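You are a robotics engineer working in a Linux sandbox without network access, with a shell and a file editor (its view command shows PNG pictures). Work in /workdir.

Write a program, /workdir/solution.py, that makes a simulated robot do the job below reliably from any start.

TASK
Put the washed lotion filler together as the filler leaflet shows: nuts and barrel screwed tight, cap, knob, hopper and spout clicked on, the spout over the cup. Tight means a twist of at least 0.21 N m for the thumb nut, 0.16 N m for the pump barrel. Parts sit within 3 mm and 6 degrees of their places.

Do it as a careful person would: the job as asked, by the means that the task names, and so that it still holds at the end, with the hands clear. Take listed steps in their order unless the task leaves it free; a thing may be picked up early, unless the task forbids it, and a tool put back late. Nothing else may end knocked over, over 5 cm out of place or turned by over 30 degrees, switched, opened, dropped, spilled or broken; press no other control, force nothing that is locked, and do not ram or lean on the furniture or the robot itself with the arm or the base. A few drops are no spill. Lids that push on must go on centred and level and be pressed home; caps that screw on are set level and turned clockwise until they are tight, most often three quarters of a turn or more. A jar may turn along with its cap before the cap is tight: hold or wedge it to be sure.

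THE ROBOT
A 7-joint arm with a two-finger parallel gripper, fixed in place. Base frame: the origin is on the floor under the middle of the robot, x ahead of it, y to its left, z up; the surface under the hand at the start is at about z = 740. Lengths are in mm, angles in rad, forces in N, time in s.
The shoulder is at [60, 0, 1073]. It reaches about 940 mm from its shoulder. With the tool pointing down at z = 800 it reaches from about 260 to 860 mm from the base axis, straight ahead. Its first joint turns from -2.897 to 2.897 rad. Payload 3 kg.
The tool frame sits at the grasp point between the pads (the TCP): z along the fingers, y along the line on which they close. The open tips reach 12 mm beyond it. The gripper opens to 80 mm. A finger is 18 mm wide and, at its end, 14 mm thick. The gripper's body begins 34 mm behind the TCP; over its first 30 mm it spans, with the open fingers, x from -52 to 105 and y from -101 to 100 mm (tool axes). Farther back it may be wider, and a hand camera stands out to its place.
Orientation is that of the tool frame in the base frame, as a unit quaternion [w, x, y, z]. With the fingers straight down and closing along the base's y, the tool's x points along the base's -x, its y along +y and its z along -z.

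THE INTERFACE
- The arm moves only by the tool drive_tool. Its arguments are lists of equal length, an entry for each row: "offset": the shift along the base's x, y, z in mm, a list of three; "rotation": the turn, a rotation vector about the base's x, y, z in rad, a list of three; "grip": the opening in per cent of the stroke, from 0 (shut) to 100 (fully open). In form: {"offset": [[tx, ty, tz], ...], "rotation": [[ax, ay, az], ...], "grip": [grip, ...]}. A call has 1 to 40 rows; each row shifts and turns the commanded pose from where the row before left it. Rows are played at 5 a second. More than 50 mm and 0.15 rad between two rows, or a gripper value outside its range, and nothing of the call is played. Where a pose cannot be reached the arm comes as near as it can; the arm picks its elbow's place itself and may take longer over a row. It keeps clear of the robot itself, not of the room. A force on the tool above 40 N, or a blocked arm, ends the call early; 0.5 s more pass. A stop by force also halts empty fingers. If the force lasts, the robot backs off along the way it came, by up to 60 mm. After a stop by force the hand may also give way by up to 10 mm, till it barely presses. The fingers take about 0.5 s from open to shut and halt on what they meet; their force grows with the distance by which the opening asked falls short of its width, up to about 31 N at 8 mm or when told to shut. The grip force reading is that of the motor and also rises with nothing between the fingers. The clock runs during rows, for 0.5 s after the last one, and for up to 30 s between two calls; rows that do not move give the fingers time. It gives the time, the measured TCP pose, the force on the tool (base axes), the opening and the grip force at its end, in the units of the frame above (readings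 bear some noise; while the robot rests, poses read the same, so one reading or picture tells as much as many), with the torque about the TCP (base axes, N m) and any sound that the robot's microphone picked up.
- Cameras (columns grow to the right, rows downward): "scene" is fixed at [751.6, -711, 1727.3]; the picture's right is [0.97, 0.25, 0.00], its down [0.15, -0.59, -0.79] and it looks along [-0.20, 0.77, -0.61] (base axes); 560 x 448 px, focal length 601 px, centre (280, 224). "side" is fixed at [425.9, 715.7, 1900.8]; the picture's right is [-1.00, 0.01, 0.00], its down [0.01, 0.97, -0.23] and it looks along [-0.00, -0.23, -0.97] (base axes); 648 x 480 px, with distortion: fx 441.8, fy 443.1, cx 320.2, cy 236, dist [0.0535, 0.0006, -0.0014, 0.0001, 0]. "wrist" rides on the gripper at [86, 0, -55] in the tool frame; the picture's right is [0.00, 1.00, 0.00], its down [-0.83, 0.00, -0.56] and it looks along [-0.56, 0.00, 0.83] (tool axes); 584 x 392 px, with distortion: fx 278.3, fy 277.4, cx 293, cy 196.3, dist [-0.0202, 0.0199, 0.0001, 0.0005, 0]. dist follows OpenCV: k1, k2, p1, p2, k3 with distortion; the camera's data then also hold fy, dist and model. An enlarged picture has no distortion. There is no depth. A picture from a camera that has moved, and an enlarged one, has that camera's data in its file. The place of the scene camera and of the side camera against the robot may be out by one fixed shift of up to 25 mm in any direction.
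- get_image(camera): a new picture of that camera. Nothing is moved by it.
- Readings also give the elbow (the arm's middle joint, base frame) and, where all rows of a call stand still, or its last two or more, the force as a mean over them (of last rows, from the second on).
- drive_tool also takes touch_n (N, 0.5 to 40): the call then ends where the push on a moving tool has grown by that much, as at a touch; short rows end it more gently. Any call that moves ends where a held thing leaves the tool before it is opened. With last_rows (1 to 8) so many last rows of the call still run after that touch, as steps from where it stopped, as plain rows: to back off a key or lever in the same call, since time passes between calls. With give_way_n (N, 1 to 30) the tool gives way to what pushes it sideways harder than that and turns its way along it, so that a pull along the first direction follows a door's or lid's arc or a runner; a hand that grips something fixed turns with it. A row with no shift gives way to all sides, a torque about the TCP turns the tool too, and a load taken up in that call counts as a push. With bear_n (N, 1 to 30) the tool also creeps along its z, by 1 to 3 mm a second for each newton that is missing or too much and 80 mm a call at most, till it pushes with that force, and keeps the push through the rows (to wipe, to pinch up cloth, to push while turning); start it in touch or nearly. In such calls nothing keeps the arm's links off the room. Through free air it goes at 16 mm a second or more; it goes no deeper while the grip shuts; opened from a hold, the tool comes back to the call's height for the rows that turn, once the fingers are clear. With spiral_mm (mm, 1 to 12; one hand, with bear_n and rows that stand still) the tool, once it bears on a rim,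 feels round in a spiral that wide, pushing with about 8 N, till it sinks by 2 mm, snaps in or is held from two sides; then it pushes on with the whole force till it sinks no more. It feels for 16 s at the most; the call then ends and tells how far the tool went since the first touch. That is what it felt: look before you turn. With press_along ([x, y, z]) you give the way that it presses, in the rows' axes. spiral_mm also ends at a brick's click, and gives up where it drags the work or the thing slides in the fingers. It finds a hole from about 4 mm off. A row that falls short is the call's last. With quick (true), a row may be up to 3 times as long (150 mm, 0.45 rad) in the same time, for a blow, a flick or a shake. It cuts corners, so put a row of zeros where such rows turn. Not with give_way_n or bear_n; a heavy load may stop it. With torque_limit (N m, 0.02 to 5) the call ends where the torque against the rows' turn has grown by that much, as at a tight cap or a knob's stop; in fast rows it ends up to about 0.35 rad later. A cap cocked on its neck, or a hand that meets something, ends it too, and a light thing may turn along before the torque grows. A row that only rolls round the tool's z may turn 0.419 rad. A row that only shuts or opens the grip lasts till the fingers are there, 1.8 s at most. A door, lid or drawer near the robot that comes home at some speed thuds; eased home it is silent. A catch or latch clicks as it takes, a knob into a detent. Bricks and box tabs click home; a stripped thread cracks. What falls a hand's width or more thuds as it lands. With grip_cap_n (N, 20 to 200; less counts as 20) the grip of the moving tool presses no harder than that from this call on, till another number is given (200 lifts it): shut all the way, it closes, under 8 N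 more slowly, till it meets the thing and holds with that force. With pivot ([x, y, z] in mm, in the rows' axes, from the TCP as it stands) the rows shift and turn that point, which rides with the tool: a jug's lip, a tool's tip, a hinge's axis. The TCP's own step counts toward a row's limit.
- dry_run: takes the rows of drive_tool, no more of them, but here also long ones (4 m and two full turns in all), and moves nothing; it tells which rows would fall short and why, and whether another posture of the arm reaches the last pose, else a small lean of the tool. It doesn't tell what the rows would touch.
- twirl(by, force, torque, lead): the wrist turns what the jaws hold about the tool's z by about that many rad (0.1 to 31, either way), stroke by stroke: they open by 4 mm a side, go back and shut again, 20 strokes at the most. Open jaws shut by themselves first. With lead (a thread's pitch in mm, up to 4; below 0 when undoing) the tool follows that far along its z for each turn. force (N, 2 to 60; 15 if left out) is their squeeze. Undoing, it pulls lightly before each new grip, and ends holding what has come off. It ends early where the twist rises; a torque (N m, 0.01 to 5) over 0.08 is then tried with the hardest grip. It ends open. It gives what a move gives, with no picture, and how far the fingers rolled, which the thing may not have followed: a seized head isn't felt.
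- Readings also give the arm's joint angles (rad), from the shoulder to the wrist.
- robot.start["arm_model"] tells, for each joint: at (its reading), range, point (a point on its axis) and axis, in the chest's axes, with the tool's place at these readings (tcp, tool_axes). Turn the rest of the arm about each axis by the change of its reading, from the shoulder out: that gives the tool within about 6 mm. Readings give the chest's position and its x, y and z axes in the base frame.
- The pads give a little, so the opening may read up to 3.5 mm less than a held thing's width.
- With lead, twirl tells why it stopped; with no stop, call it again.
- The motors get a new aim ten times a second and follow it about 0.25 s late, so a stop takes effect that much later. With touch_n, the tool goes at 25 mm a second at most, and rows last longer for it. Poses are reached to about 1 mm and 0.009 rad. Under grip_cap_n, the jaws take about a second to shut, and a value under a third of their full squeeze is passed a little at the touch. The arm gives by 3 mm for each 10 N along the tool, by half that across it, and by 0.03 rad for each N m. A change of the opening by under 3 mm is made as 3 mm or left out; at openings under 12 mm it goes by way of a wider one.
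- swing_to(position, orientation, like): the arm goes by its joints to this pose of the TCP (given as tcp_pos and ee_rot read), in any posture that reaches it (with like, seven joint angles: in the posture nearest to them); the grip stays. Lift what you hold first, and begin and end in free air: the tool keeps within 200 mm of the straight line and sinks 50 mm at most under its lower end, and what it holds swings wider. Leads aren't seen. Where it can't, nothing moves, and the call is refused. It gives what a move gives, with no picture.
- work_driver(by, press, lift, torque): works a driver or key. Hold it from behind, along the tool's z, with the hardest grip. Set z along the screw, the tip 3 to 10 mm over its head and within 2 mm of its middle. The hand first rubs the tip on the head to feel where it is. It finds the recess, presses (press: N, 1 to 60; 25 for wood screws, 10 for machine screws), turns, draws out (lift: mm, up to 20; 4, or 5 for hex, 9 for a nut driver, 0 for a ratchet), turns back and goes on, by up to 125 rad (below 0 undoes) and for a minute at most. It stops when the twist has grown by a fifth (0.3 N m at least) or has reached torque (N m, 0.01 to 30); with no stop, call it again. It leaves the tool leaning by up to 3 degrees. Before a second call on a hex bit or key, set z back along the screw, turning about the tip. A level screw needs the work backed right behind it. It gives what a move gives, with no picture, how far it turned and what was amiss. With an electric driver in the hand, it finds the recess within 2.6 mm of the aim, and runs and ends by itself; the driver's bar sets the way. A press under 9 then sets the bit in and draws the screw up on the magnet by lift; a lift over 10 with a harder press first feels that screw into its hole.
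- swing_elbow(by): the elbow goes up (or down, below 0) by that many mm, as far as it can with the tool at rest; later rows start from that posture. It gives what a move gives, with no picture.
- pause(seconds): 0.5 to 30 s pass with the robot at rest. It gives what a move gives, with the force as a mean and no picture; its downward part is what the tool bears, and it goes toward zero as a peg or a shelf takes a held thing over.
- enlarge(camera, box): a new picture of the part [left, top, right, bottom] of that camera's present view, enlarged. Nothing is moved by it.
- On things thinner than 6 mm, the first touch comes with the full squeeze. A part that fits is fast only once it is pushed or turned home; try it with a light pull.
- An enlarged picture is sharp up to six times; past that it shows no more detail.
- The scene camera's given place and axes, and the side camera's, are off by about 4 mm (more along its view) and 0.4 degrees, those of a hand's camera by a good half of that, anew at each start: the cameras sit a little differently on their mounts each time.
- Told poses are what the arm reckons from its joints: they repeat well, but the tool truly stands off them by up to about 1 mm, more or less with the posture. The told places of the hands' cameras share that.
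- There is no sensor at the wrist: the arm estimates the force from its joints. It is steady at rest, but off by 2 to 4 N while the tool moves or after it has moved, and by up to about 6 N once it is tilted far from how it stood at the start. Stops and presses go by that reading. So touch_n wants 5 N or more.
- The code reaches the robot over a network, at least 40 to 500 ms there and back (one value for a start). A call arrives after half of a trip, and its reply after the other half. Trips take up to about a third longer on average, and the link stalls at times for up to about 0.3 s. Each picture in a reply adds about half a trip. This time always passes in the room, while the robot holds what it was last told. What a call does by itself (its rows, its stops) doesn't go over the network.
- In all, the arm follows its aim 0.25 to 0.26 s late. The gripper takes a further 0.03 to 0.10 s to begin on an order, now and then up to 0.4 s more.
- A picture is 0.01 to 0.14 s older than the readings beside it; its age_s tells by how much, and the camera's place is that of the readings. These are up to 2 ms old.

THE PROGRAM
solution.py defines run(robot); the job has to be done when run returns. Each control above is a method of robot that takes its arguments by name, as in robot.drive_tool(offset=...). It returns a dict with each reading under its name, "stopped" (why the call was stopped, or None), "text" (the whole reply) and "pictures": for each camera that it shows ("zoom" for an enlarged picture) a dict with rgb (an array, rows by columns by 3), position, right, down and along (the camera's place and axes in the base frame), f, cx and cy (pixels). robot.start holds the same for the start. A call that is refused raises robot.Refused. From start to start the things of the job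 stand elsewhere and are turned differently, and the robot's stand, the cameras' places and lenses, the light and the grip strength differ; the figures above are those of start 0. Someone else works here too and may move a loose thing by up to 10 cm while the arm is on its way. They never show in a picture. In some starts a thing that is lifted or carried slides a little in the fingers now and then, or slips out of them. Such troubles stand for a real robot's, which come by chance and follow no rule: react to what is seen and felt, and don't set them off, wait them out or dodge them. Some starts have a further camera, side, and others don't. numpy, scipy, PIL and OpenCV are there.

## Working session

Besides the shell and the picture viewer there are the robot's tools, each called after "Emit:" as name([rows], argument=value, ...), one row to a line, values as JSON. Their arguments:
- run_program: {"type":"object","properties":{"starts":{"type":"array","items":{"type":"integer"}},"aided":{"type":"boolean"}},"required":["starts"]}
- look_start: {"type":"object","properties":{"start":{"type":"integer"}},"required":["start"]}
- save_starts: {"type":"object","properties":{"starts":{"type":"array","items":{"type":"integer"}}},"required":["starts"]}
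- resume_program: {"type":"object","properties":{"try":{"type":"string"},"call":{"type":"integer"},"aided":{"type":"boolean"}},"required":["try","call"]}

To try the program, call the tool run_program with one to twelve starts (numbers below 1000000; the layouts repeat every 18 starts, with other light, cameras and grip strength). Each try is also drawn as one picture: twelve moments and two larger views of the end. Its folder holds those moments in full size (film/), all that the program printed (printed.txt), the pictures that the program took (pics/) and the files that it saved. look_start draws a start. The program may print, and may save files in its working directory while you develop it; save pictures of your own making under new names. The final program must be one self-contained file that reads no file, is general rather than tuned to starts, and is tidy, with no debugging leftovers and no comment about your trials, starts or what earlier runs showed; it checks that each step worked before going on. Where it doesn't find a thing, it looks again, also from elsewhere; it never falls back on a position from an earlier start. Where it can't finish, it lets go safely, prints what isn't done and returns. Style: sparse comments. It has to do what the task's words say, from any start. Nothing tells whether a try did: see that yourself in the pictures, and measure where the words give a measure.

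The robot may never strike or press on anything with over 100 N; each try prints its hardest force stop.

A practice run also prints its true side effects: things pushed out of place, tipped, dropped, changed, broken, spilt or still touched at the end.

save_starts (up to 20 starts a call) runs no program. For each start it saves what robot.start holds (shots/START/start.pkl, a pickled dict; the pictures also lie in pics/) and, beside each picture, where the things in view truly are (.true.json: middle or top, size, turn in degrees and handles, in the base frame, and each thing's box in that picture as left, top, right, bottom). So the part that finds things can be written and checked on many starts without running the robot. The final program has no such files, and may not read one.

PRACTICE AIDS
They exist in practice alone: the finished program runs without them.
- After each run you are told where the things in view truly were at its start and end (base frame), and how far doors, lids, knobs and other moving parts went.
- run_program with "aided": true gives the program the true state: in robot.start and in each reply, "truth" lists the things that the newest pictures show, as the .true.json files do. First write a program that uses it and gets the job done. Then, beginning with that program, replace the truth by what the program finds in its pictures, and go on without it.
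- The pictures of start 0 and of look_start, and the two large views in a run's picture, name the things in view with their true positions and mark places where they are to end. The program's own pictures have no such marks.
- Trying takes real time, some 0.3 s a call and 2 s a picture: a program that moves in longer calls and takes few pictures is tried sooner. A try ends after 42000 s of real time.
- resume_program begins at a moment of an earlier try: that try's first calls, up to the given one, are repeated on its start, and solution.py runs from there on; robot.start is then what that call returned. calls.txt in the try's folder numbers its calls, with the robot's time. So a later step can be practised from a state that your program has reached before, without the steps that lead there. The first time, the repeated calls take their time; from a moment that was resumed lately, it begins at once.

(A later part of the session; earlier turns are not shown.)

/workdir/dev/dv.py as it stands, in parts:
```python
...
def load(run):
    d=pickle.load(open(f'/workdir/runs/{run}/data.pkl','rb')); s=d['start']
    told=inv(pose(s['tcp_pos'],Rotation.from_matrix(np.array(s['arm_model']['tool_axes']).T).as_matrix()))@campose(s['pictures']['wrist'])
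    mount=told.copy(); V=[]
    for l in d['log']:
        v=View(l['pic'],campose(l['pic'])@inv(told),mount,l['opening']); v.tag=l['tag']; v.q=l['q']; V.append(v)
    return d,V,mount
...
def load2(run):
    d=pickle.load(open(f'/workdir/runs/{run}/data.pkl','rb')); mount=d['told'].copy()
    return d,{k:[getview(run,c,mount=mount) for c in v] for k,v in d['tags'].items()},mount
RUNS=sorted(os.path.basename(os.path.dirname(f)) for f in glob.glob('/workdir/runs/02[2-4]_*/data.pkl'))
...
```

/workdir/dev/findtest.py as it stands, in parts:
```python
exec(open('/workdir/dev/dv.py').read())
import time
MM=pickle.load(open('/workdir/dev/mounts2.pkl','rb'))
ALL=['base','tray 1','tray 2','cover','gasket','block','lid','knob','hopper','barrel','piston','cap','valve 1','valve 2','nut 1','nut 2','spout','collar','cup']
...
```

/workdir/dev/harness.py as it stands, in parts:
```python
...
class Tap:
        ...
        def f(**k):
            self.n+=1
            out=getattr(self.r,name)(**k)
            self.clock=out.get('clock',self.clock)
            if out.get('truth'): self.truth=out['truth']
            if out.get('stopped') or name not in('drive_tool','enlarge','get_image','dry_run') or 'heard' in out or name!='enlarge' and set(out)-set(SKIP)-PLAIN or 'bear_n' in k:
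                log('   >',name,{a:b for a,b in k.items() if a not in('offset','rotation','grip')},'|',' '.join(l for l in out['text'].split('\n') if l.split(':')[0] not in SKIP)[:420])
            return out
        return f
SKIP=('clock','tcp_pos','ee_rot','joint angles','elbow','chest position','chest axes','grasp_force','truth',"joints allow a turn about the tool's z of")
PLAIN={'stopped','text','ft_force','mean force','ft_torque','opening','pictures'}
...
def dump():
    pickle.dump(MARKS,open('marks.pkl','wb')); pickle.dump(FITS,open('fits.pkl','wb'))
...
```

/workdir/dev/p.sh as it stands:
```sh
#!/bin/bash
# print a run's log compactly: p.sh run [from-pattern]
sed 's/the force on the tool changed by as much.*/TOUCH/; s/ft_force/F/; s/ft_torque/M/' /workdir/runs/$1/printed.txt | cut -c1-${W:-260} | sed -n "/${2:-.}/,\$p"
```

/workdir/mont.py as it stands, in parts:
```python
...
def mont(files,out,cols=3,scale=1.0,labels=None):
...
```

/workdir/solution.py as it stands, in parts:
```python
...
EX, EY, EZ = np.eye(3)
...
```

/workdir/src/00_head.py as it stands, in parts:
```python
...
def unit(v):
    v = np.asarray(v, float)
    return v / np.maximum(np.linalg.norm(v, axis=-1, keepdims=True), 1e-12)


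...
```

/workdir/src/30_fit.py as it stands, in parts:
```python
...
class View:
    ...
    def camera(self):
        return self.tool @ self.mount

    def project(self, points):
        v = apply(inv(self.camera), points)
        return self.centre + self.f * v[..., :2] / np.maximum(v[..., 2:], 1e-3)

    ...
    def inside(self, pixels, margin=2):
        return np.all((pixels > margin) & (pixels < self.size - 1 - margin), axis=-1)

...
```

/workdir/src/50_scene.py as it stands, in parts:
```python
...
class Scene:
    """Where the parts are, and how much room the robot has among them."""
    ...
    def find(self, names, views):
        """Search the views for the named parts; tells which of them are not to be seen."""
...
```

View /workdir/start0/pics/000_scene.png

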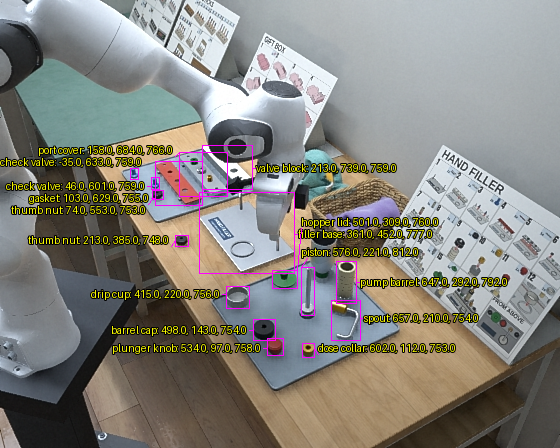

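```bash
cd /workdir; cat dev/x4.py; ls runs/021_start0 | head -20; cat mont.py; cat dev/layouts.py; ls shots shots/1 shots/1/pics
```

```text
def pick(w,name,leans=(0,),extra=12,height=None):
    arm,sc=w.arm,w.scene; kind=kind_of(name); width,h=HOLDS[kind]; h=height or h
    spins=(0,np.pi) if kind in STRIPS else SPINS
    H=[pose(EZ*h,fingers_down(s,l)) for l in leans for s in spins]
    op=min(80,width+extra)
    m=w.rate([sc.places[name]@x for x in H],op,(name,),backs=(35,75),watch=sc.cloud([name])[::7]); x=H[int(np.argmax(m))]; log('merit',m.max())
    arm.asked=op
    w.travel(backed(sc.places[name]@x,75),(name,))
    v=[w.picture(name)]; sl=(5,5,0.3,0,0,0.05 if kind in STRIPS else 0)
    if w.refit(name,v,sl,(5,3,1.5,.8,.5)).score<0.5:
        arm.picture(box=[0,0,584,392]); reseed(w,name); return pick(w,name,leans,extra,height)
    arm.follow([backed(sc.places[name]@x,32)]); v.append(w.picture(name)); w.refit(name,v,sl)
    arm.trim(backed(sc.places[name]@x,28),arm.tool[:3,2],sc.places[name][:3,0] if kind in STRIPS else EZ)
    d=w.lower(28,10,arm.tool[:3,2]); log('lowered',d,arm.force)
    f0=arm.force
    arm.grip(0); arm.rows([],rest=3); log('opening',arm.opening,arm.reading['grasp_force'],arm.force,arm.reading['ft_torque'])
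    T=sc.places.pop(name); w.held=name; G=inv(arm.tool)@T
    c=apply(inv(x),EZ*h); now=apply(G,EZ*h); w.grip=shifted(inv(x),[now[0],0,now[2]]); log('grasp off',now)
    arm.rows([EZ*2,EZ*5,EZ*8,EZ*10,EZ*10],rest=4); log('lifted',arm.opening,arm.force,arm.reading['ft_torque'])
    w.weigh_up(w.picture(name)); tell(kind)
def put(w,seat,rise,target,spins=SPINS,touch=7,over=2,look=25,side=(0,0,0)):
    arm,sc=w.arm,w.scene; name=w.held
    S=[pose(R=rot(EZ*s)) for s in spins]
    tools=[seat()@s@inv(w.grip) for s in S]
    m=w.rate(tools,HOLDS[kind_of(name)][0]+8,(),rises=(rise/2,rise+look),watch=apply(seat(),[[0,0,rise]])); s=S[int(np.argmax(m))]; log('merit',m.max())
    goal=lambda up:shifted(seat()@s@inv(w.grip),EZ*up)
    w.travel(goal(rise+look)@pose(side))
    v=w.picture(target); w.refit(target,[v],(2,2,0.2,0,0,0.01 if target in STRIPS+('base',) else 0)); w.weigh_up(w.picture(name))
    arm.follow([goal(rise+look),goal(rise+12)],speed=100); arm.trim(goal(rise+4),idle=seat()[:3,0] if kind_of(name) in STRIPS else EZ)
    d=w.lower(rise+4+over,touch); arm.rows([],rest=3)
    log('lowered',d,'of',rise+4,'off',(arm.tool@w.grip)[:3,3]-seat()[:3,3],arm.force,arm.reading['ft_torque'])
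    if d<rise+1 and over>0:
        arm.rows([],rest=3,bear_n=10,spiral_mm=3); arm.aim=arm.tool; log('spiral off',(arm.tool@w.grip)[:3,3]-seat()[:3,3])
        d=w.lower(max(1,(arm.tool@w.grip)[2,3]-seat()[2,3]+over),12); arm.rows([],rest=3); log('lowered more',d,'off',(arm.tool@w.grip)[:3,3]-seat()[:3,3],arm.force,arm.reading['ft_torque'])
    return seat()@s
def drop(w,T=None,up=60,extra=10):
    arm,sc=w.arm,w.scene; name=w.held
    sc.places[name]=arm.tool@w.grip if T is None else T; w.held=None
    arm.grip(HOLDS[kind_of(name)][0]+extra); arm.follow([shifted(arm.tool,EZ*up)],speed=120)
    w.refit(name,[w.picture(name)],(1,1,3,0.01,0.01,0.01)); tell(kind_of(name))
def press(w,most=30,step=2.0,deep=8):
    arm=w.arm; arm.rows([],rest=2); f0=arm.force; z0=arm.tool[2,3]
    r=unit(arm.tool[:3,3]*[1,1,0]-[60,0,0]); f=np.zeros(3)
    for k in range(14):
        side=f*[1,1,0]/2.8*0.8
        arm.rows([-EZ*step+side-(0.3*step*r if f[2]>1.5 else 0)],rest=2); f=arm.force-f0
        log('  press z %.1f'%(arm.tool[2,3]-z0),f,arm.opening,arm.reading.get("heard") or '')
        if f[2]>most or z0-arm.tool[2,3]>deep: break
    unload(w)
def unload(w):
    arm=w.arm; d=arm.tool[:3,3]-arm.aim[:3,3]; arm.rows([d/2]*2,rest=2); log('unloaded',arm.force,arm.miss(arm.aim)[0])
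def elbow(w):
    arm=w.arm
    if abs(arm.joints[2])>0.2:
        t=arm.tool; q=arm.joints; arm.call('swing_elbow',by=150); log('elbow',q,arm.joints,arm.miss(t)[0],arm.miss(arm.aim)[0])
def tips(w,point,lean,opening,touch,up=25):
    arm=w.arm
    C=[]
    for l in {lean,-lean}:
        for s in SPINS:
            R=fingers_down(s,l); C.append(pose(point-R@[9*np.sign(l),0,10],R))
    m=w.rate([shifted(c,EZ*3) for c in C],opening,touch,rises=(up,)); c=C[int(np.argmax(m))]; log('merit',m.max(),c[:3,2])
    arm.asked=opening
    w.travel(shifted(c,EZ*up),touch); arm.follow([shifted(c,EZ*8)],speed=80); arm.trim(shifted(c,EZ*4)); d=w.lower(10,6,step=1.5); log('tips touch',arm.tool[2,3]-c[2,3])
def pull(w,name,height,lean,width,most=6):
    arm=w.arm; T=w.scene.places[name]
    C=[pose(apply(T,EZ*height),fingers_down(s,l)) for l in {lean,-lean} for s in SPINS]
    m=w.rate(C,width+10,(name,),rises=(40,)); c=C[int(np.argmax(m))]; log('merit',m.max())
    arm.asked=width+10; w.travel(shifted(c,EZ*40),(name,)); arm.follow([shifted(c,EZ*6)],speed=80); arm.trim(c); arm.grip(0); arm.rows([],rest=3)
    f0=arm.force; z0=arm.tool[2,3]
    for k in range(12):
        arm.rows([EZ*1.2],rest=2); f=arm.force-f0; log('  pull z %.1f'%(arm.tool[2,3]-z0),f,arm.opening)
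        if -f[2]>most or arm.tool[2,3]-z0>3: break
    unload(w); arm.grip(width+10); arm.follow([shifted(arm.aim,EZ*50)],speed=80)
def run(robot):
    global TAP
    TAP=Tap(robot); w=Worker(TAP); restore(w,robot); P=w.scene.places; arm=w.arm
    def on(name,x,y,z): return lambda:P[name]@pose([x,y,z])
    try:
        P['cap'][2,3]=876
        pick(w,'collar',height=18,extra=12); put(w,on('cap',0,0,18),47,'piston',over=2,look=15); unload(w); drop(w,None,60,10)
        mark(w,'knob')
        pick(w,'knob'); put(w,on('piston',0,0,135-20),21,'piston',over=-1,look=15); w.lower(3,6,step=1); log('at',(arm.tool@w.grip)[2,3]); press(w,step=1.2,most=22); log('at',(arm.tool@w.grip)[2,3]); drop(w,None,60,10)
        mark(w,'cup')
        pick(w,'cup'); put(w,on('base',*RING,11),8,'base',over=2,look=25); unload(w); drop(w,None,60,10)
        mark(w,'hopper')
        pick(w,'hopper'); put(w,on('cover',-PORT_X,0,10.4),13,'cover',over=-1,look=15); w.lower(3,6,step=1); log('at',(arm.tool@w.grip)[2,3]); press(w,step=1.2,most=22); log('at',(arm.tool@w.grip)[2,3]); drop(w,None,60,10)
        mark(w,'lid')
        pick(w,'lid'); put(w,on('hopper',0,0,103),8,'hopper',over=-1,look=15); w.lower(3,6,step=1); log('at',(arm.tool@w.grip)[2,3]); press(w,step=1.2,most=15); log('at',(arm.tool@w.grip)[2,3]); drop(w,None,60,10)
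        mark(w,'spout')
    finally: dump()
calls.txt
film
film.png
fits.pkl
marks.pkl
pics
printed.txt
solution.py
v0250.pkl
v0252.pkl
v0259.pkl
v0261.pkl
v0262.pkl
v0270.pkl
v0272.pkl
v0274.pkl
v0282.pkl
v0284.pkl
v0285.pkl
v0308.pkl
import sys
from PIL import Image, ImageDraw
def mont(files,out,cols=3,scale=1.0,labels=None):
    ims=[Image.open(f).convert('RGB') if isinstance(f,str) else Image.fromarray(f) for f in files]
    ims=[i.resize((int(i.width*scale),int(i.height*scale)),Image.LANCZOS) for i in ims]
    w=max(i.width for i in ims);h=max(i.height for i in ims)
    rows=(len(ims)+cols-1)//cols
    M=Image.new('RGB',(w*cols,h*rows))
    d=ImageDraw.Draw(M)
    for k,i in enumerate(ims):
        M.paste(i,((k%cols)*w,(k//cols)*h))
        d.text(((k%cols)*w+3,(k//cols)*h+3),labels[k] if labels else (files[k][-30:] if isinstance(files[k],str) else str(k)),fill=(255,255,0))
    M.save(out)
if __name__=='__main__':
    mont(sys.argv[4:],sys.argv[1],int(sys.argv[2]),float(sys.argv[3]))
import json,glob
import numpy as np
def layouts():
    L={}
    for s in range(18):
        th={}
        for f in glob.glob(f'/workdir/shots/{s}/pics/*.true.json'):
            for t in json.load(open(f))['things']:
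                th[(t['name'],tuple(t['centre']))]=t
        L[s]=list(th.values())
    return L
if __name__=='__main__':
    L=layouts()
    short={'filler base':'base','valve block':'blk','port cover':'cov','gasket':'gas','piston':'pis','pump barrel':'bar','spout':'spo'}
    for s in L:
        print(s,len(L[s]),' '.join(f"{short[t['name']]}({t['centre'][0]:.0f},{t['centre'][1]:.0f} y{t['yaw']:.0f}"+(f" t{t['tilt']}" if t['tilt'] else '')+')' for n in short for t in L[s] if t['name']==n))
shots:
0
1
10
11
12
13
14
15
16
17
2
3
4
5
6
7
8
9

shots/1:
pics
start.pkl

shots/1/pics:
000_scene.json
000_scene.png
000_scene.true.json
000_side.json
000_side.png
000_side.true.json
000_wrist.json
000_wrist.png
000_wrist.true.json
```

```bash
cd /workdir; W=190 dev/p.sh 021_start0 | head -120; python3 dev/layouts.py
```

```text
[248 0s] merit 0.9976719281607045
[249 626s] travel [602. 112. 838.] top 894 room 25.0 miss [1.18 0.16] q [ 0.96  0.54 -0.74  2.18  0.62  0.64  0.3 ] [ 0.2   0.4  -0.    2.21 -0.    0.54  0.73]
[250 626s]   fit collar [600.37 111.75 745.07] z[  0.   0. 100.] yaw-135.0 moved [-1.63 -0.25  0.07] score 0.98 seen 1.00
[252 627s]   fit collar [600.35 111.84 745.12] z[  0.   0. 100.] yaw-135.0 moved [-0.02  0.09  0.05] score 0.97 seen 1.00
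[253 629s]   trim [ 0.37 -0.42 -0.  ] [-0.52 -1.93  0.  ]
[254 630s]   trim [-0.43  0.08  0.  ] [-0.52 -1.93  0.  ]
[255 632s] lowered 28.199879704485287 [-0.3 -1.   1.2]
[257 635s] opening 22.6 31.1 [-0.34 -1.08  1.  ] [0.16, -0.06, -0.1]
[257 635s] grasp off [ 0.58  0.34 -1.39]
[258 637s] lifted 22.6 [ 0.12 -0.71 -1.64] [0.15, -0.07, -0.15]
[259 637s]   in hand collar [ 0.18 -0.15 -0.13] [ 0.11 -0.38 -0.  ] score 0.95 seen 0.69
[259 637s]    truth collar [601.0, 112.0, 788.0] [780.0, 796.0] yaw -135.0 tilt 0 
[259 637s] merit 0.3356455025299177
[260 642s] travel [388.65 480.34 972.49] top 972 room 15.9 miss [1.28 0.96] q [ 1.54  0.26 -0.59  2.06  0.18  0.88  0.06] [ 0.97  0.21 -0.    2.06 -0.    0.88  0.2 ]
[261 642s]   fit piston [388.72 479.76 805.1 ] z[ -0.31   0.03 100.  ] yaw-0.9 moved [0.83 0.03 0.01] score 0.88 seen 0.29
[262 642s]   in hand collar [ 0.02  0.01 -0.02] [-0.    0.06  0.  ] score 0.97 seen 0.69
[264 645s]   trim [-0.3  -0.11  0.  ] [-3.13  1.78  0.  ]
[265 648s]    > drive_tool {'touch_n': 7} | F: [-0.7, -2.6, 1.2] M: [0.4, -0.11, -0.14] opening: 22.6 stopped in row 11: TOUCH
[266 650s] lowered 49.799999999999955 of 51 off [0.23 0.46 0.15] [-0.65 -2.55  0.91] [0.39, -0.11, -0.14]
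[267 651s] unloaded [-0.61 -2.51  0.81] [0. 0. 0.]
[270 654s]   fit collar [388.23 479.93 894.45] z[ -0.24  -0.09 100.  ] yaw-60.3 moved [-0.23 -0.21  0.31] score 0.97 seen 0.64
[270 654s]    truth collar [389.0, 481.0, 902.0] [894.0, 910.0] yaw -61.0 tilt 0 
[270 654s] == mark knob
[270 654s] merit 0.9974196198439426
[271 657s] travel [534.  97. 841.] top 902 room 25.0 miss [0.62 0.79] q [ 1.01  0.35 -0.75  2.43  0.5   0.5  -0.39] [ 0.2   0.24 -0.    2.45 -0.    0.44 -0.03]
[272 657s]   fit knob [533.46  96.77 745.03] z[  0.   0. 100.] yaw118.0 moved [-0.54 -0.23  0.03] score 0.92 seen 1.00
[274 659s]   fit knob [533.48  96.79 744.8 ] z[  0.   0. 100.] yaw118.0 moved [ 0.02  0.02 -0.23] score 0.85 seen 1.00
[275 661s]   trim [-0.83 -0.12  0.  ] [ 2.21 -1.76  0.  ]
[276 662s]   trim [-0.43 -0.12  0.  ] [-4.43  3.52  0.  ]
[277 664s]   trim [-0.03 -0.02  0.  ] [-4.43  3.52  0.  ]
[278 666s] lowered 27.79752142037979 [-0.6  0.   1.2]
[280 669s] opening 30.8 30.8 [-0.37  0.17  1.22] [-0.08, -0.17, -0.14]
[280 669s] grasp off [-0.32  0.21  0.48]
[281 672s] lifted 30.8 [ 0.76 -1.53 -1.26] [0.29, -0.02, -0.2]
[282 672s]   in hand knob [-0.23 -0.13  0.65] [ 0.08  1.92 -0.  ] score 0.86 seen 0.71
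[282 672s]    truth knob [534.0, 97.0, 793.0] [780.0, 807.0] yaw 118.0 tilt 0 
[282 672s] merit 0.996828949256574
[283 676s] travel [388.16 479.23 978.22] top 978 room 15.9 miss [0.41 0.4 ] q [ 1.58  0.24 -0.63  2.07  0.19  0.87 -0.72] [ 0.97  0.19  0.    2.07  0.01  0.86 -0.59]
[284 676s]   fit piston [388.77 479.69 805.1 ] z[ -0.31   0.03 100.  ] yaw-0.9 moved [ 0.05 -0.06 -0.  ] score 0.90 seen 0.28
[285 676s]   in hand knob [-0.28  0.02  0.23] [-0.02 -0.21  0.  ] score 0.84 seen 0.71
[287 679s]   trim [-0.48  0.53  0.  ] [1.27 1.73 0.  ]
[288 681s]   trim [-0.48  0.53  0.  ] [1.27 1.7  0.  ]
[289 682s]   trim [-0.18 -0.07  0.  ] [1.26 1.68 0.  ]
[290 684s]    > drive_tool {'touch_n': 7} | F: [0.3, -0.3, 1.3] M: [0.09, -0.1, -0.08] opening: 30.8 stopped in row 5: TOUCH
[291 685s] lowered 19.399999999999977 of 25 off [-0.09  0.24  5.86] [ 0.31 -0.35  0.42] [0.1, -0.11, -0.08]
[292 687s]    > drive_tool {'touch_n': 6} | F: [0.2, -0.7, 0.4] M: [0.15, -0.17, -0.12] opening: 30.8 stopped in row 3: TOUCH
[292 687s] at 925.9567539971865
[294 689s]   press z -0.1 [0.18 0.03 2.05] 30.8 
[295 691s]   press z -0.2 [ 0.15 -0.27  4.08] 30.8 
[296 692s]   press z -0.1 [ 0.27 -0.25  5.94] 30.8 
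[297 693s]   press z -0.2 [-0.1   0.02 10.25] 30.8 
[298 694s]   press z -0.3 [-0.22  0.14 12.21] 30.8 
[299 696s]   press z -0.4 [-0.35  0.29 14.01] 30.8 
[300 697s]   press z -0.5 [ 0.13  0.1  15.84] 30.8 
[301 698s]    > drive_tool {} | F: [0.6, -0.5, 17.0] mean force: [0.69, -0.43, 16.75] M: [-0.22, 0.06, -0.1] opening: 30.8 heard: snap
[301 698s]   press z -1.3 [ 0.5   0.14 16.55] 30.8 snap
[302 700s]   press z -1.3 [ 0.75  1.45 17.21] 30.8 
[303 701s]   press z -1.4 [-0.73  0.73 21.7 ] 30.8 
[304 702s]   press z -1.4 [-0.8   0.93 23.48] 30.8 
[305 704s] unloaded [-0.88  0.8   0.36] [-0.2  0.3 -0.1]
[305 704s] at 924.7576220463347
[308 706s]   fit knob [388.49 478.97 925.76] z[ -0.19  -0.07 100.  ] yaw-165.6 moved [ 0.09 -0.02  1.01] score 0.92 seen 1.00
[308 706s]    truth knob [389.0, 479.0, 939.0] [926.0, 953.0] yaw -166.0 tilt 0 
[308 706s] == mark cup
[308 706s] merit 0.9964439924760596
[309 710s] travel [415. 220. 839.] top 915 room 25.0 miss [0.72 1.01] q [ 1.34  0.16 -0.73  2.67  0.29  0.37 -1.03] [ 0.55  0.12 -0.    2.67 -0.    0.36 -0.81]
[310 710s]   fit cup [414.45 219.46 744.98] z[  0.   0. 100.] yaw-117.0 moved [-0.55 -0.54 -0.02] score 0.96 seen 1.00
[312 711s]   fit cup [414.43 219.43 745.14] z[  0.   0. 100.] yaw-117.0 moved [-0.02 -0.02  0.16] score 0.94 seen 1.00
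[313 713s]   trim [0.33 0.01 0.  ] [0.3  2.81 0.  ]
[314 715s] lowered 28.300478580039073 [ 0.  -0.3  1.4]
[316 718s] opening 49.6 31.8 [ 0.14 -0.61  1.51] [0.02, -0.17, -0.25]
[316 718s] grasp off [-0.23 -0.09 -0.66]
[317 720s] lifted 49.6 [-0.38 -1.17 -1.39] [0.08, -0.15, -0.27]
[318 720s]   in hand cup [ 0.07 -0.15 -0.27] [-0.39  0.02  0.  ] score 0.85 seen 0.86
[318 720s]    truth cup [415.0, 220.0, 791.0] [780.0, 802.0] yaw -117.0 tilt 0 
[318 720s] merit 0.8866472105927304
[319 723s] travel [373.56 387.2  802.09] top 800 room 15.6 miss [1.07 0.52] q [ 1.51  0.46 -0.55  2.37  0.56  0.44 -0.55] [ 0.89  0.38 -0.    2.39 -0.01  0.37 -0.14]
[320 723s]   fit base [359.67 451.68 740.05] z[  0.   0. 100.] yaw-45.5 moved [-0.57  0.64  0.04] score 0.84 seen 0.37
[321 723s]   in hand cup [ 0.08  0.01 -0.04] [-0.09  0.03 -0.  ] score 0.85 seen 0.85
[323 726s]   trim [0.13 0.24 0.  ] [ 0.48 -0.59  0.  ]
[324 728s]    > drive_tool {'touch_n': 7} | F: [0.1, -1.2, 2.3] M: [0.15, -0.04, -0.16] opening: 49.6 stopped in row 3: TOUCH
[325 729s] lowered 10.599999999999909 of 12 off [ 0.24 -0.01  0.15] [ 0.28 -1.15  1.67] [0.16, -0.03, -0.17]
[326 730s] unloaded [ 0.37 -1.19  1.62] [0. 0. 0.]
[329 733s]   fit cup [373.86 387.51 751.29] z[  0.19   0.2  100.  ] yaw-134.9 moved [ 0.39 -0.39  0.09] score 0.90 seen 1.00
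[329 733s]    truth cup [374.0, 388.0, 762.0] [751.0, 773.0] yaw -135.0 tilt 0 
[329 733s] == mark hopper
[329 733s] merit 0.9982359298852388
[330 736s] travel [580.24 358.18 922.  ] top 922 room 21.6 miss [0.57 1.09] q [ 1.27  0.55 -0.73  1.88  0.46  0.89 -0.75] [ 0.6   0.42 -0.    1.89 -0.    0.83 -0.44]
[331 736s]   fit hopper [581.16 356.37 745.01] z[  0.   0. 100.] yaw-45.0 moved [ 0.92 -1.81  0.01] score 0.94 seen 1.00
[333 738s]   fit hopper [581.17 356.35 745.22] z[  0.   0. 100.] yaw-45.0 moved [ 0.01 -0.02  0.21] score 0.91 seen 1.00
[334 740s]   trim [-0.5   0.54 -0.  ] [1.73 1.   0.  ]
[335 741s]   trim [-0.   -0.36 -0.  ] [1.73 1.   0.  ]
[336 743s] lowered 28.900834807994144 [ 0.3 -0.4  1.6]
[338 746s] opening 57.6 30.9 [ 0.12 -0.43  1.71] [0.08, -0.2, 0.02]
[338 746s] grasp off [-0.03  0.24 -0.63]
[339 748s] lifted 57.6 [ 0.77 -0.63 -2.31] [0.09, 0.15, -0.18]
[340 748s]   in hand hopper [-0.23 -0.16  0.04] [-0.32 -0.11 -0.  ] score 0.91 seen 1.00
[340 748s]    truth hopper [582.0, 357.0, 835.0] [780.0, 890.0] yaw -45.0 tilt 0 
[340 748s] merit 0.4595730855299255
[341 753s] travel [349.6  518.79 922.52] top 1073 room 18.3 miss [1.12 0.47] q [ 1.62  0.38 -0.58  2.04  0.29  0.8  -0.95] [ 1.06  0.32 -0.    2.04 -0.01  0.77 -0.75]
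[342 753s]   fit cover [388.59 479.43 782.88] z[ -0.23   0.2  100.  ] yaw-45.7 moved [ 0.27 -0.02  0.  ] score 0.87 seen 0.17
[343 753s]   in hand hopper [-0.02  0.01  0.02] [ 0.02  0.08 -0.  ] score 0.77 seen 1.00
[345 756s]   trim [ 0.52 -0.47  0.  ] [-3.07 -4.08  0.  ]
[346 758s]   trim [ 0.42 -0.37  0.  ] [ 3.77 -1.8   0.  ]
[347 759s]   trim [ 0.12 -0.47  0.  ] [1.83 2.24 0.  ]
[349 762s] lowered 15.5 of 17 off [-0.1   0.18  1.23] [-1.   -0.15  1.45] [0.07, -0.13, -0.13]
[350 764s]    > drive_tool {'touch_n': 6} | F: [-0.9, -0.3, 0.9] M: [0.05, -0.15, -0.17] opening: 57.6 stopped in row 3: TOUCH
[350 764s] at 794.4475052987596
[352 766s]   press z -0.1 [ 0.22 -0.45  1.93] 57.6 
[353 767s]   press z -0.1 [-0.14  0.11  4.43] 57.6 
[354 768s]   press z -0.1 [ 0.72 -0.34  6.48] 57.6 
[355 770s]   press z -0.1 [ 0.15 -0.12  8.6 ] 57.6 
[356 771s]   press z -0.2 [ 0.99  0.09 10.81] 57.6 
[357 772s]   press z -0.3 [ 1.15 -0.65 14.45] 57.6 
[358 773s]    > drive_tool {} | F: [0.7, 2.7, 15.1] mean force: [0.68, 2.91, 15.07] M: [-0.18, 0.13, -0.3] opening: 57.6 heard: snap
[358 773s]   press z -1.5 [ 1.44  3.   14.98] 57.6 snap
[359 775s]   press z -1.5 [ 1.62  1.44 17.77] 57.4 
[360 776s]   press z -1.5 [ 1.18  0.7  19.97] 57.4 
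[361 777s]   press z -1.6 [-1.53 -1.22 22.59] 57.6 
[362 779s] unloaded [ 1.31 -0.45  2.3 ] [ 0.1 -0.1 -0.1]
0 16 base(361,452 y-46) blk(213,739 y-45) cov(158,684 y-45) gas(103,629 y-45) pis(576,221 y-45) bar(647,292 y-45) spo(657,210 y82 t90)
1 16 base(340,535 y-162) blk(198,810 y-54) cov(111,787 y117) gas(72,718 y-54) pis(538,329 y-45) bar(571,379 y53 t90) spo(643,288 y-145 t90)
2 16 base(336,392 y-47) blk(257,763 y-45) cov(202,708 y-45) gas(146,653 y-45) pis(609,258 y-45) bar(672,334 y67 t90) spo(708,283 y-179 t90)
3 16 base(405,477 y-43) blk(232,771 y-45) cov(174,732 y137) gas(122,661 y-45) pis(609,258 y-45) bar(696,281 y47 t90) spo(750,225 y-151 t86)
4 16 base(381,467 y-53) blk(221,728 y-45) cov(166,672 y-45) gas(111,617 y-45) pis(578,225 y-46) bar(630,256 y104 t90) spo(686,158 y-95 t86)
5 16 base(567,162 y-95) blk(669,482 y-85) cov(591,476 y-85) gas(514,470 y-85) pis(563,-148 y-90) bar(666,-177 y-160 t90) spo(660,-294 y-107 t90)
6 16 base(511,204 y37) blk(678,540 y-83) cov(601,531 y-83) gas(523,522 y-83) pis(563,-98 y-90) bar(641,-89 y36 t90) spo(627,-161 y-180 t90)
7 16 base(369,516 y-52) blk(214,801 y-50) cov(155,750 y-50) gas(95,699 y-50) pis(589,274 y-47) bar(644,327 y72 t90) spo(689,217 y-169 t90)
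8 16 base(325,470 y65) blk(237,801 y-49) cov(179,750 y-49) gas(120,699 y-49) pis(573,293 y-45) bar(626,351 y86 t90) spo(653,265 y27 t90)
9 16 base(381,485 y-135) blk(243,850 y-42) cov(191,792 y-42) gas(139,734 y-42) pis(604,339 y-44) bar(692,361 y46 t90) spo(676,300 y137 t90)
10 16 base(335,491 y-51) blk(186,763 y-45) cov(131,708 y-45) gas(76,653 y-45) pis(541,244 y-51) bar(599,285 y82 t90) spo(638,202 y-171 t90)
11 16 base(597,113 y-92) blk(655,406 y-90) cov(577,406 y-90) gas(499,406 y-90) pis(563,-198 y-90) bar(663,-198 y-90) spo(636,-316 y-58 t90)
12 16 base(297,454 y-44) blk(210,777 y-48) cov(152,725 y-48) gas(93,673 y-48) pis(556,251 y-45) bar(592,301 y-173 t90) spo(671,234 y-45 t2)
13 16 base(402,551 y133) blk(207,776 y-44) cov(107,767 y-46 t4) gas(98,664 y-44) pis(573,293 y-45) bar(593,345 y40 t90) spo(659,308 y-134 t90)
14 16 base(337,481 y-46) blk(171,774 y-43) cov(118,717 y-43) gas(65,660 y-43) pis(548,253 y-43) bar(639,304 y-165 t90) spo(663,240 y-43 t2)
15 16 base(472,67 y-178) blk(621,378 y-87) cov(544,375 y-87) gas(466,371 y-87) pis(513,-248 y-90) bar(618,-259 y139 t90) spo(573,-349 y123 t90)
16 16 base(345,492 y-55) blk(156,772 y-40) cov(106,712 y-40) gas(57,652 y-40) pis(538,258 y-45) bar(595,310 y-100 t90) spo(641,176 y-163 t86)
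17 16 base(306,524 y-132) blk(240,812 y-57) cov(174,770 y-57) gas(109,728 y-57) pis(538,329 y-45) bar(615,372 y-143 t90) spo(687,283 y-144 t86)
```

```bash
cd /workdir; sed -n 1,200p dev/x1.py | cut -c1-240; grep -h "twirl" runs/01[1-9]*/printed.txt | cut -c1-420 | head -12
```

```text
def pick(w,name,leans=(0,),extra=12,height=None):
    arm,sc=w.arm,w.scene; kind=kind_of(name); width,h=HOLDS[kind]; h=height or h
    spins=(0,np.pi) if kind in STRIPS else SPINS
    H=[pose(EZ*h,fingers_down(s,l)) for l in leans for s in spins]
    op=min(80,width+extra)
    m=w.rate([sc.places[name]@x for x in H],op,(name,),backs=(35,75),watch=sc.cloud([name])[::7]); x=H[int(np.argmax(m))]; log('merit',m.max())
    arm.asked=op
    w.travel(backed(sc.places[name]@x,75),(name,))
    v=[w.picture(name)]; sl=(5,5,0.3,0,0,0.05 if kind in STRIPS else 0)
    if w.refit(name,v,sl,(5,3,1.5,.8,.5)).score<0.5:
        arm.picture(box=[0,0,584,392]); reseed(w,name); return pick(w,name,leans,extra,height)
    arm.follow([backed(sc.places[name]@x,32)]); v.append(w.picture(name)); w.refit(name,v,sl)
    arm.trim(backed(sc.places[name]@x,28),arm.tool[:3,2],sc.places[name][:3,0] if kind in STRIPS else EZ)
    d=w.lower(28,10,arm.tool[:3,2]); log('lowered',d,arm.force)
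    f0=arm.force
    arm.grip(0); arm.rows([],rest=3); log('opening',arm.opening,arm.reading['grasp_force'],arm.force,arm.reading['ft_torque'])
    T=sc.places.pop(name); w.held=name; G=inv(arm.tool)@T
    c=apply(inv(x),EZ*h); now=apply(G,EZ*h); w.grip=shifted(inv(x),[now[0],0,now[2]]); log('grasp off',now)
    arm.rows([EZ*2,EZ*5,EZ*8,EZ*10,EZ*10],rest=4); log('lifted',arm.opening,arm.force,arm.reading['ft_torque'])
    w.weigh_up(w.picture(name)); tell(kind)
def put(w,seat,rise,target,spins=SPINS,touch=7,over=2,look=25,side=(0,0,0)):
    arm,sc=w.arm,w.scene; name=w.held
    S=[pose(R=rot(EZ*s)) for s in spins]
    tools=[seat()@s@inv(w.grip) for s in S]
    m=w.rate(tools,HOLDS[kind_of(name)][0]+8,(),rises=(rise/2,rise+look),watch=apply(seat(),[[0,0,rise]])); s=S[int(np.argmax(m))]; log('merit',m.max())
    goal=lambda up:shifted(seat()@s@inv(w.grip),EZ*up)
    w.travel(goal(rise+look)@pose(side))
    v=w.picture(target); w.refit(target,[v],(2,2,0.2,0,0,0.01 if target in STRIPS+('base',) else 0)); w.weigh_up(w.picture(name))
    arm.follow([goal(rise+look),goal(rise+12)],speed=100); arm.trim(goal(rise+4),idle=seat()[:3,0] if kind_of(name) in STRIPS else EZ)
    d=w.lower(rise+4+over,touch); arm.rows([],rest=3)
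    log('lowered',d,'of',rise+4,'off',(arm.tool@w.grip)[:3,3]-seat()[:3,3],arm.force,arm.reading['ft_torque'])
    if d<rise+1 and over>0:
        arm.rows([],rest=3,bear_n=10,spiral_mm=3); arm.aim=arm.tool; log('spiral off',(arm.tool@w.grip)[:3,3]-seat()[:3,3])
        d=w.lower(max(1,(arm.tool@w.grip)[2,3]-seat()[2,3]+over),12); arm.rows([],rest=3); log('lowered more',d,'off',(arm.tool@w.grip)[:3,3]-seat()[:3,3],arm.force,arm.reading['ft_torque'])
    return seat()@s
def drop(w,T=None,up=60,extra=10):
    arm,sc=w.arm,w.scene; name=w.held
    sc.places[name]=arm.tool@w.grip if T is None else T; w.held=None
    arm.grip(HOLDS[kind_of(name)][0]+extra); arm.follow([shifted(arm.tool,EZ*up)],speed=120)
    w.refit(name,[w.picture(name)],(1,1,3,0.01,0.01,0.01)); tell(kind_of(name))
def run(robot):
    global TAP
    global LAG; LAG=True
    TAP=Tap(robot); w=Worker(TAP); P=w.scene.places
    if STATE: restore(w,robot); P=w.scene.places
    else:
        seed(w); w.scene.fence_off()
        m=pickle.loads(MOUNT); w.arm.mount[:]=m
    def on(name,x,y,z): return lambda:P[name]@pose([x,y,z])
    def block():
        B=P['base']
        w.travel(pose(B[:3,3]-heading(bearing(B[:3,3]))*20+EZ*150,fingers_down(bearing(B[:3,3])))); v=[w.picture('base')]
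        w.refit('base',v,(5,5,0,0,0,.05))
        pick(w,'block',(0,-.2),8); drop(w,put(w,on('base',0,ROW_Y,PLATE),65,'base',(0,np.pi),side=(0,45,0)))
    def valve(k):
        pick(w,f'valve {k}'); drop(w,put(w,on('block',PORT_X*(2*k-3),0,12),16,'block'),40)
    def gasket():
        pick(w,'gasket',(0,-.2),8); drop(w,put(w,on('block',0,0,28),37,'block',(0,np.pi),side=(0,45,0)))
    def cover():
        pick(w,'cover',(0,-.2),8); drop(w,put(w,on('gasket',0,0,4.1),33,'gasket',(0,),side=(0,45,0)))
    def nut():
        pick(w,'nut 1'); put(w,on('cover',STUD_X,0,10.4),22,'cover',over=-10)
    steps=dict(block=block,valve1=lambda:valve(1),valve2=lambda:valve(2),gasket=gasket,cover=cover,nut=nut)
    names=list(steps)
    try:
        for n in names[names.index(STATE['step']) if STATE else 0:]:
            mark(w,n); steps[n]()
        mark(w,'end')
    finally: dump()
MOUNT=b'\x80\x04\x95\xa5\x00\x00\x00\x00\x00\x00\x00]\x94(]\x94(G?@\x17M\x16\'O\x96G\xbf\xeao\x95\x04\x98J\x01G\xbf\xe2\x08!\xf3\r\x95\x93G@U\x9a\x12U\xa1\x96\xb3e]\x94(G?\xef\xff\xff\x9fo\x10\x81G?+\xbc\xb9\x16\xa3\xaa\x01G?Bc\xc1\x9aj\'\x
[139 207s]    > twirl {'by': 1.5, 'force': 15, 'torque': 0.3, 'lead': 1.25} | ft_force: [-0.3, -1.2, 0.0] mean force: [-0.24, -1.04, -0.08] ft_torque: [0.09, 0.06, -0.14] opening: 44.6 fingers rolled: 1.501 strokes: 2
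[141 235s]    > twirl {'by': 6.3, 'force': 15, 'torque': 0.3, 'lead': 1.25} | ft_force: [-1.2, -1.3, -0.1] mean force: [-1.22, -1.17, -0.27] ft_torque: [0.1, -0.17, -0.12] opening: 44.6 fingers rolled: 6.301 strokes: 4
[143 286s]    > twirl {'by': 12, 'force': 15, 'torque': 0.3, 'lead': 1.25} | ft_force: [-0.4, -0.4, -0.7] mean force: [-0.24, -0.58, -0.6] ft_torque: [-0.02, -0.01, -0.16] opening: 44.8 fingers rolled: 12.008 strokes: 6
[145 336s]    > twirl {'by': 12, 'force': 15, 'torque': 0.3, 'lead': 1.25} | ft_force: [-0.6, -2.1, -0.4] mean force: [-0.66, -2.09, -0.39] ft_torque: [0.18, -0.11, -0.24] opening: 44.8 fingers rolled: 12.008 strokes: 6
[148 372s]    > twirl {'by': 12, 'force': 15, 'torque': 0.3, 'lead': 1.25} | ft_force: [0.0, -1.1, -0.5] mean force: [0.12, -1.09, -0.45] ft_torque: [0.1, -0.09, -0.12] opening: 44.8 fingers rolled: 6.178 strokes: 5 stopped: the twist at the wrist rose to the torque asked for
[150 398s]    > twirl {'by': 6, 'force': 15, 'torque': 0.3, 'lead': 1.25} | ft_force: [-0.7, -0.4, 0.3] mean force: [-0.76, -0.21, 0.37] ft_torque: [0.0, -0.17, -0.15] opening: 44.8 fingers rolled: 3.578 strokes: 4 stopped: the twist at the wrist rose to the torque asked for
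[167 409s]    > twirl {'by': 1.5, 'force': 30, 'torque': 0.3, 'lead': 0.01} | ft_force: [0.1, -1.1, -1.0] mean force: [0.08, -1.18, -1.0] ft_torque: [0.13, -0.01, -0.11] opening: 44.6 stops so far: 1, the hardest at 54 N fingers rolled: 0.0 strokes: 2 stopped: the twist at the wrist rose to the torque asked for
[169 420s]    > twirl {'by': 1.5, 'force': 30, 'torque': 0.4, 'lead': 0.01} | ft_force: [0.4, -0.7, -0.2] mean force: [0.43, -0.83, -0.19] ft_torque: [0.04, -0.12, -0.24] opening: 44.6 stops so far: 1, the hardest at 54 N fingers rolled: 0.017 strokes: 2 stopped: the twist at the wrist rose to the torque asked for
[171 436s]    > twirl {'by': 1.5, 'force': 30, 'torque': 0.5, 'lead': 0.01} | ft_force: [-0.6, 0.2, -1.0] mean force: [-0.56, -0.2, -0.73] ft_torque: [-0.07, -0.08, -0.22] opening: 44.6 stops so far: 1, the hardest at 54 N fingers rolled: 1.501 strokes: 3
[173 452s]    > twirl {'by': 1.5, 'force': 30, 'torque': 0.7, 'lead': 0.01} | ft_force: [0.3, -0.8, -0.1] mean force: [0.31, -0.75, -0.15] ft_torque: [0.15, -0.09, -0.2] opening: 44.3 stops so far: 1, the hardest at 54 N fingers rolled: 1.501 strokes: 2
[175 466s]    > twirl {'by': 1.5, 'force': 30, 'torque': 1.0, 'lead': 0.01} | ft_force: [-1.2, -0.5, 0.3] mean force: [-1.26, -0.3, 0.31] ft_torque: [0.09, -0.12, -0.19] opening: 45.4 stops so far: 1, the hardest at 54 N fingers rolled: 1.501 strokes: 2
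[172 411s]    > twirl {'by': 2, 'force': 15, 'torque': 0.25, 'lead': 2} | ft_force: [-0.2, -1.1, 0.5] mean force: [-0.32, -1.24, 0.52] ft_torque: [0.14, -0.11, -0.25] opening: 58.0 fingers rolled: 2.007 strokes: 2
```

```bash
cd /workdir; ls shots/*/pics/000_side.png | tr '\n' ' '; grep -h "dry_run" -A3 runs/*/printed.txt | cut -c1-400 | head; python3 - <<'E'
import sys; sys.path.insert(0,'.')
from mont import mont
mont([f'shots/{k}/pics/000_scene.png' for k in (1,2,3,5,6,8,9,11,13,15,16,17)],'/tmp/f.png',4,0.85)
E
```

```text
shots/0/pics/000_side.png shots/1/pics/000_side.png shots/10/pics/000_side.png shots/11/pics/000_side.png shots/12/pics/000_side.png shots/13/pics/000_side.png shots/14/pics/000_side.png shots/15/pics/000_side.png shots/16/pics/000_side.png shots/17/pics/000_side.png shots/2/pics/000_side.png shots/3/pics/000_side.png shots/4/pics/000_side.png shots/5/pics/000_side.png shots/6/pics/000_side.png shots/7/pics/000_side.png shots/8/pics/000_side.png shots/9/pics/000_side.png 
```

View /tmp/f.png

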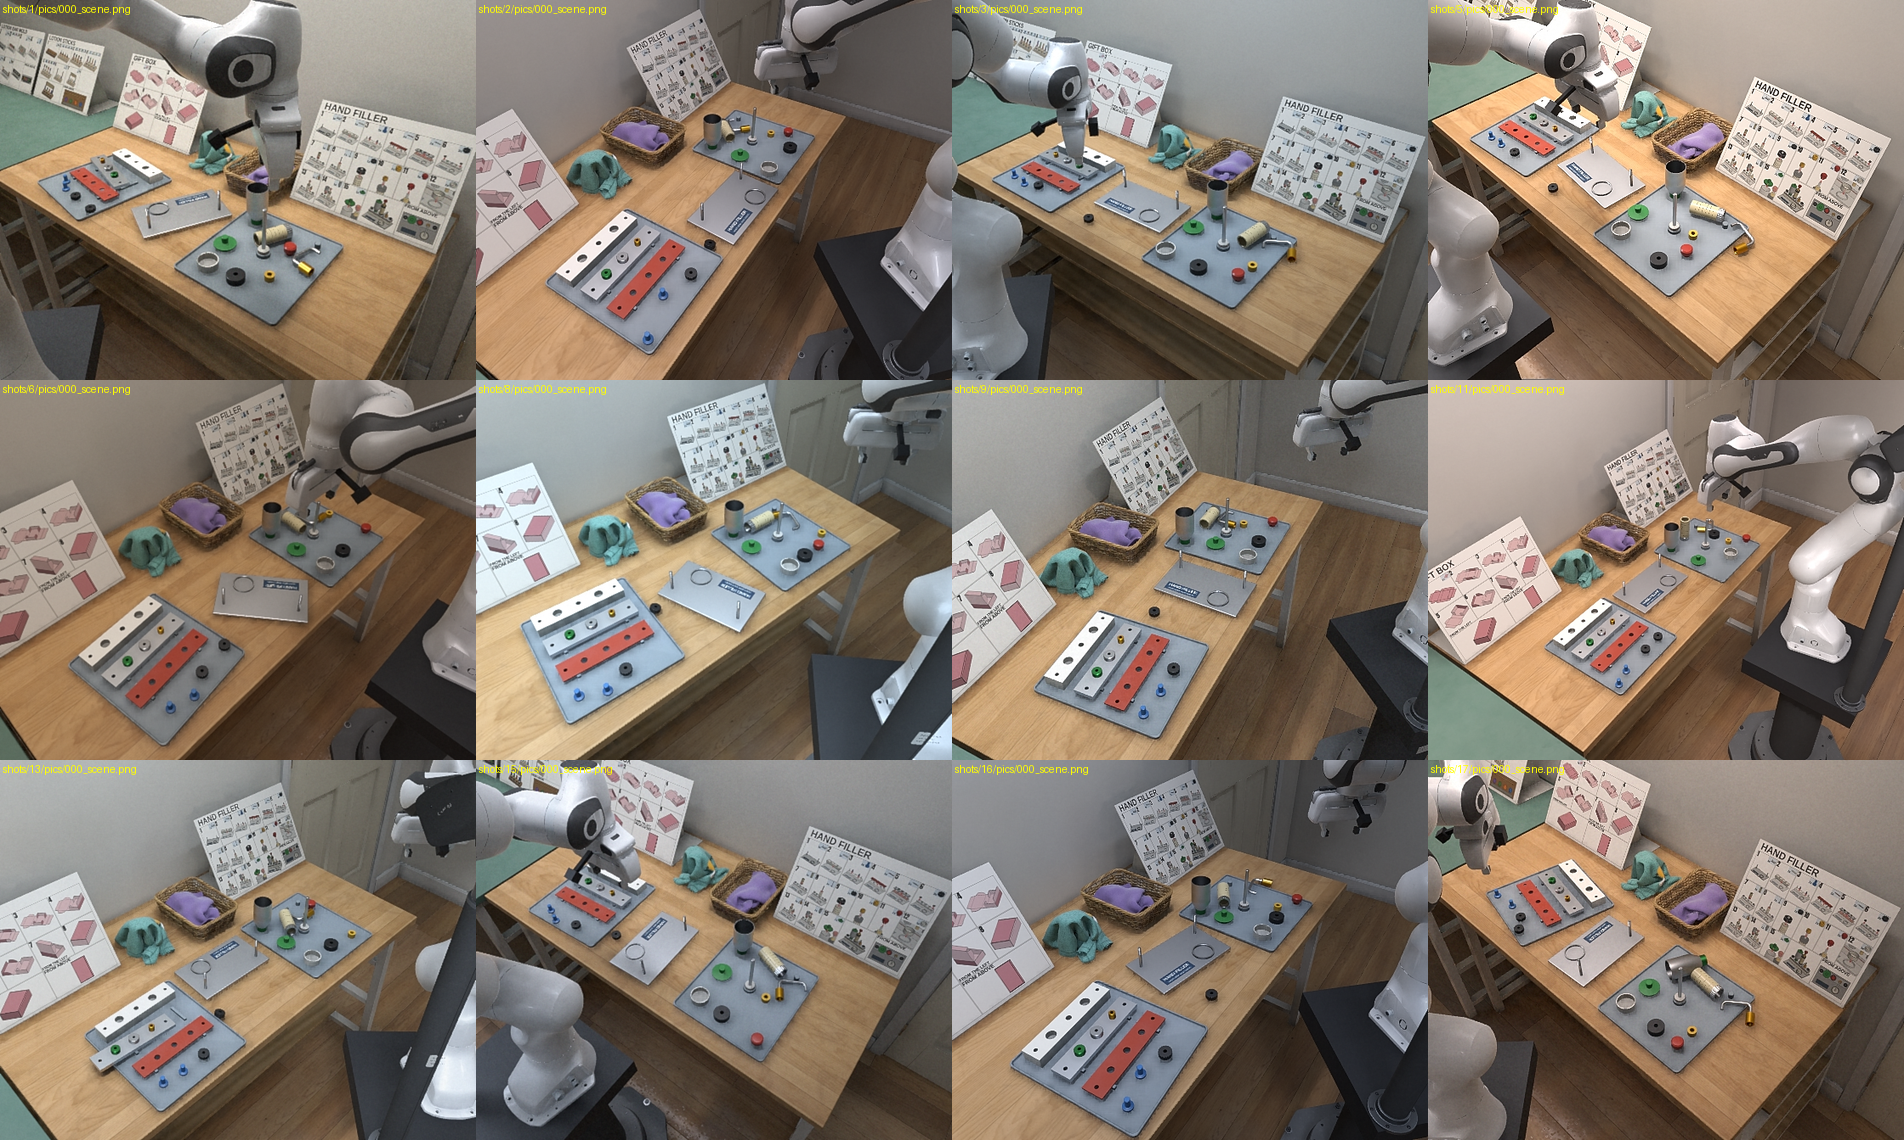

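```bash
cd /workdir; cat > dev/mkscenes.py <<'E'
exec(open('/workdir/dev/dv.py').read())
MM=pickle.load(open('/workdir/dev/mounts2.pkl','rb'))
ALL=['base','tray 1','tray 2','cover','gasket','block','lid','knob','hopper','barrel','piston','cap','valve 1','valve 2','nut 1','nut 2','spout','collar','cup']
out={}
for run in RUNS:
    d,V,m=load2(run); m[:]=MM[run]; sc=Scene(None); print(run,sc.find(ALL,V['survey']))
    out[run]=dict(places=sc.places,start={k:d['start'][k] for k in('arm_model','chest position','chest axes')},mount=m)
pickle.dump(out,open('/workdir/dev/scenes.pkl','wb'))
E
python3 dev/mkscenes.py; cat > /tmp/o.py <<'E'
exec(open('/workdir/dev/dv.py').read())
S=pickle.load(open('/workdir/dev/scenes.pkl','rb')); ims=[];lab=[]
for run in list(S)[:8]:
    d,V,m=load2(run); m[:]=S[run]['mount']; P=S[run]['places']; a,b=P['tray 1'][:3,3],P['tray 2'][:3,3]
    u=unit(b-a); v=np.cross(EZ,u); c=(a+b)/2
    if v@c<0: u,v=-u,-v
    X,Y=np.meshgrid(np.arange(-600,600,1.5),np.arange(450,-280,-1.5)); W=c+X[...,None]*u+Y[...,None]*v
    im=np.zeros(X.shape+(3,),np.uint8); best=np.full(X.shape,1e9)
    for w in V['survey']:
        px=w.project(W); dist=np.linalg.norm(W[...,:2]-w.camera[:2,3],axis=-1)+1e9*~w.inside(px); k=dist<best; best=np.minimum(best,dist)
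        im[k]=cv2.remap(w.rgb,px.astype(np.float32),None,cv2.INTER_LINEAR)[k]
    for y in (160,200,250,300): im[int((450-y)/1.5),::3]=(255,0,0)
    ims.append(im); lab.append(run+f' {np.linalg.norm(b-a):.0f}')
mont(ims,'/tmp/f.png',2,1,lab)
E
python3 /tmp/o.py
```

```text
022_start19 []
022_start27 []
023_start18 []
023_start20 []
023_start21 []
023_start23 []
023_start24 []
023_start26 []
023_start30 []
023_start33 []
024_start31 []
024_start35 []
```

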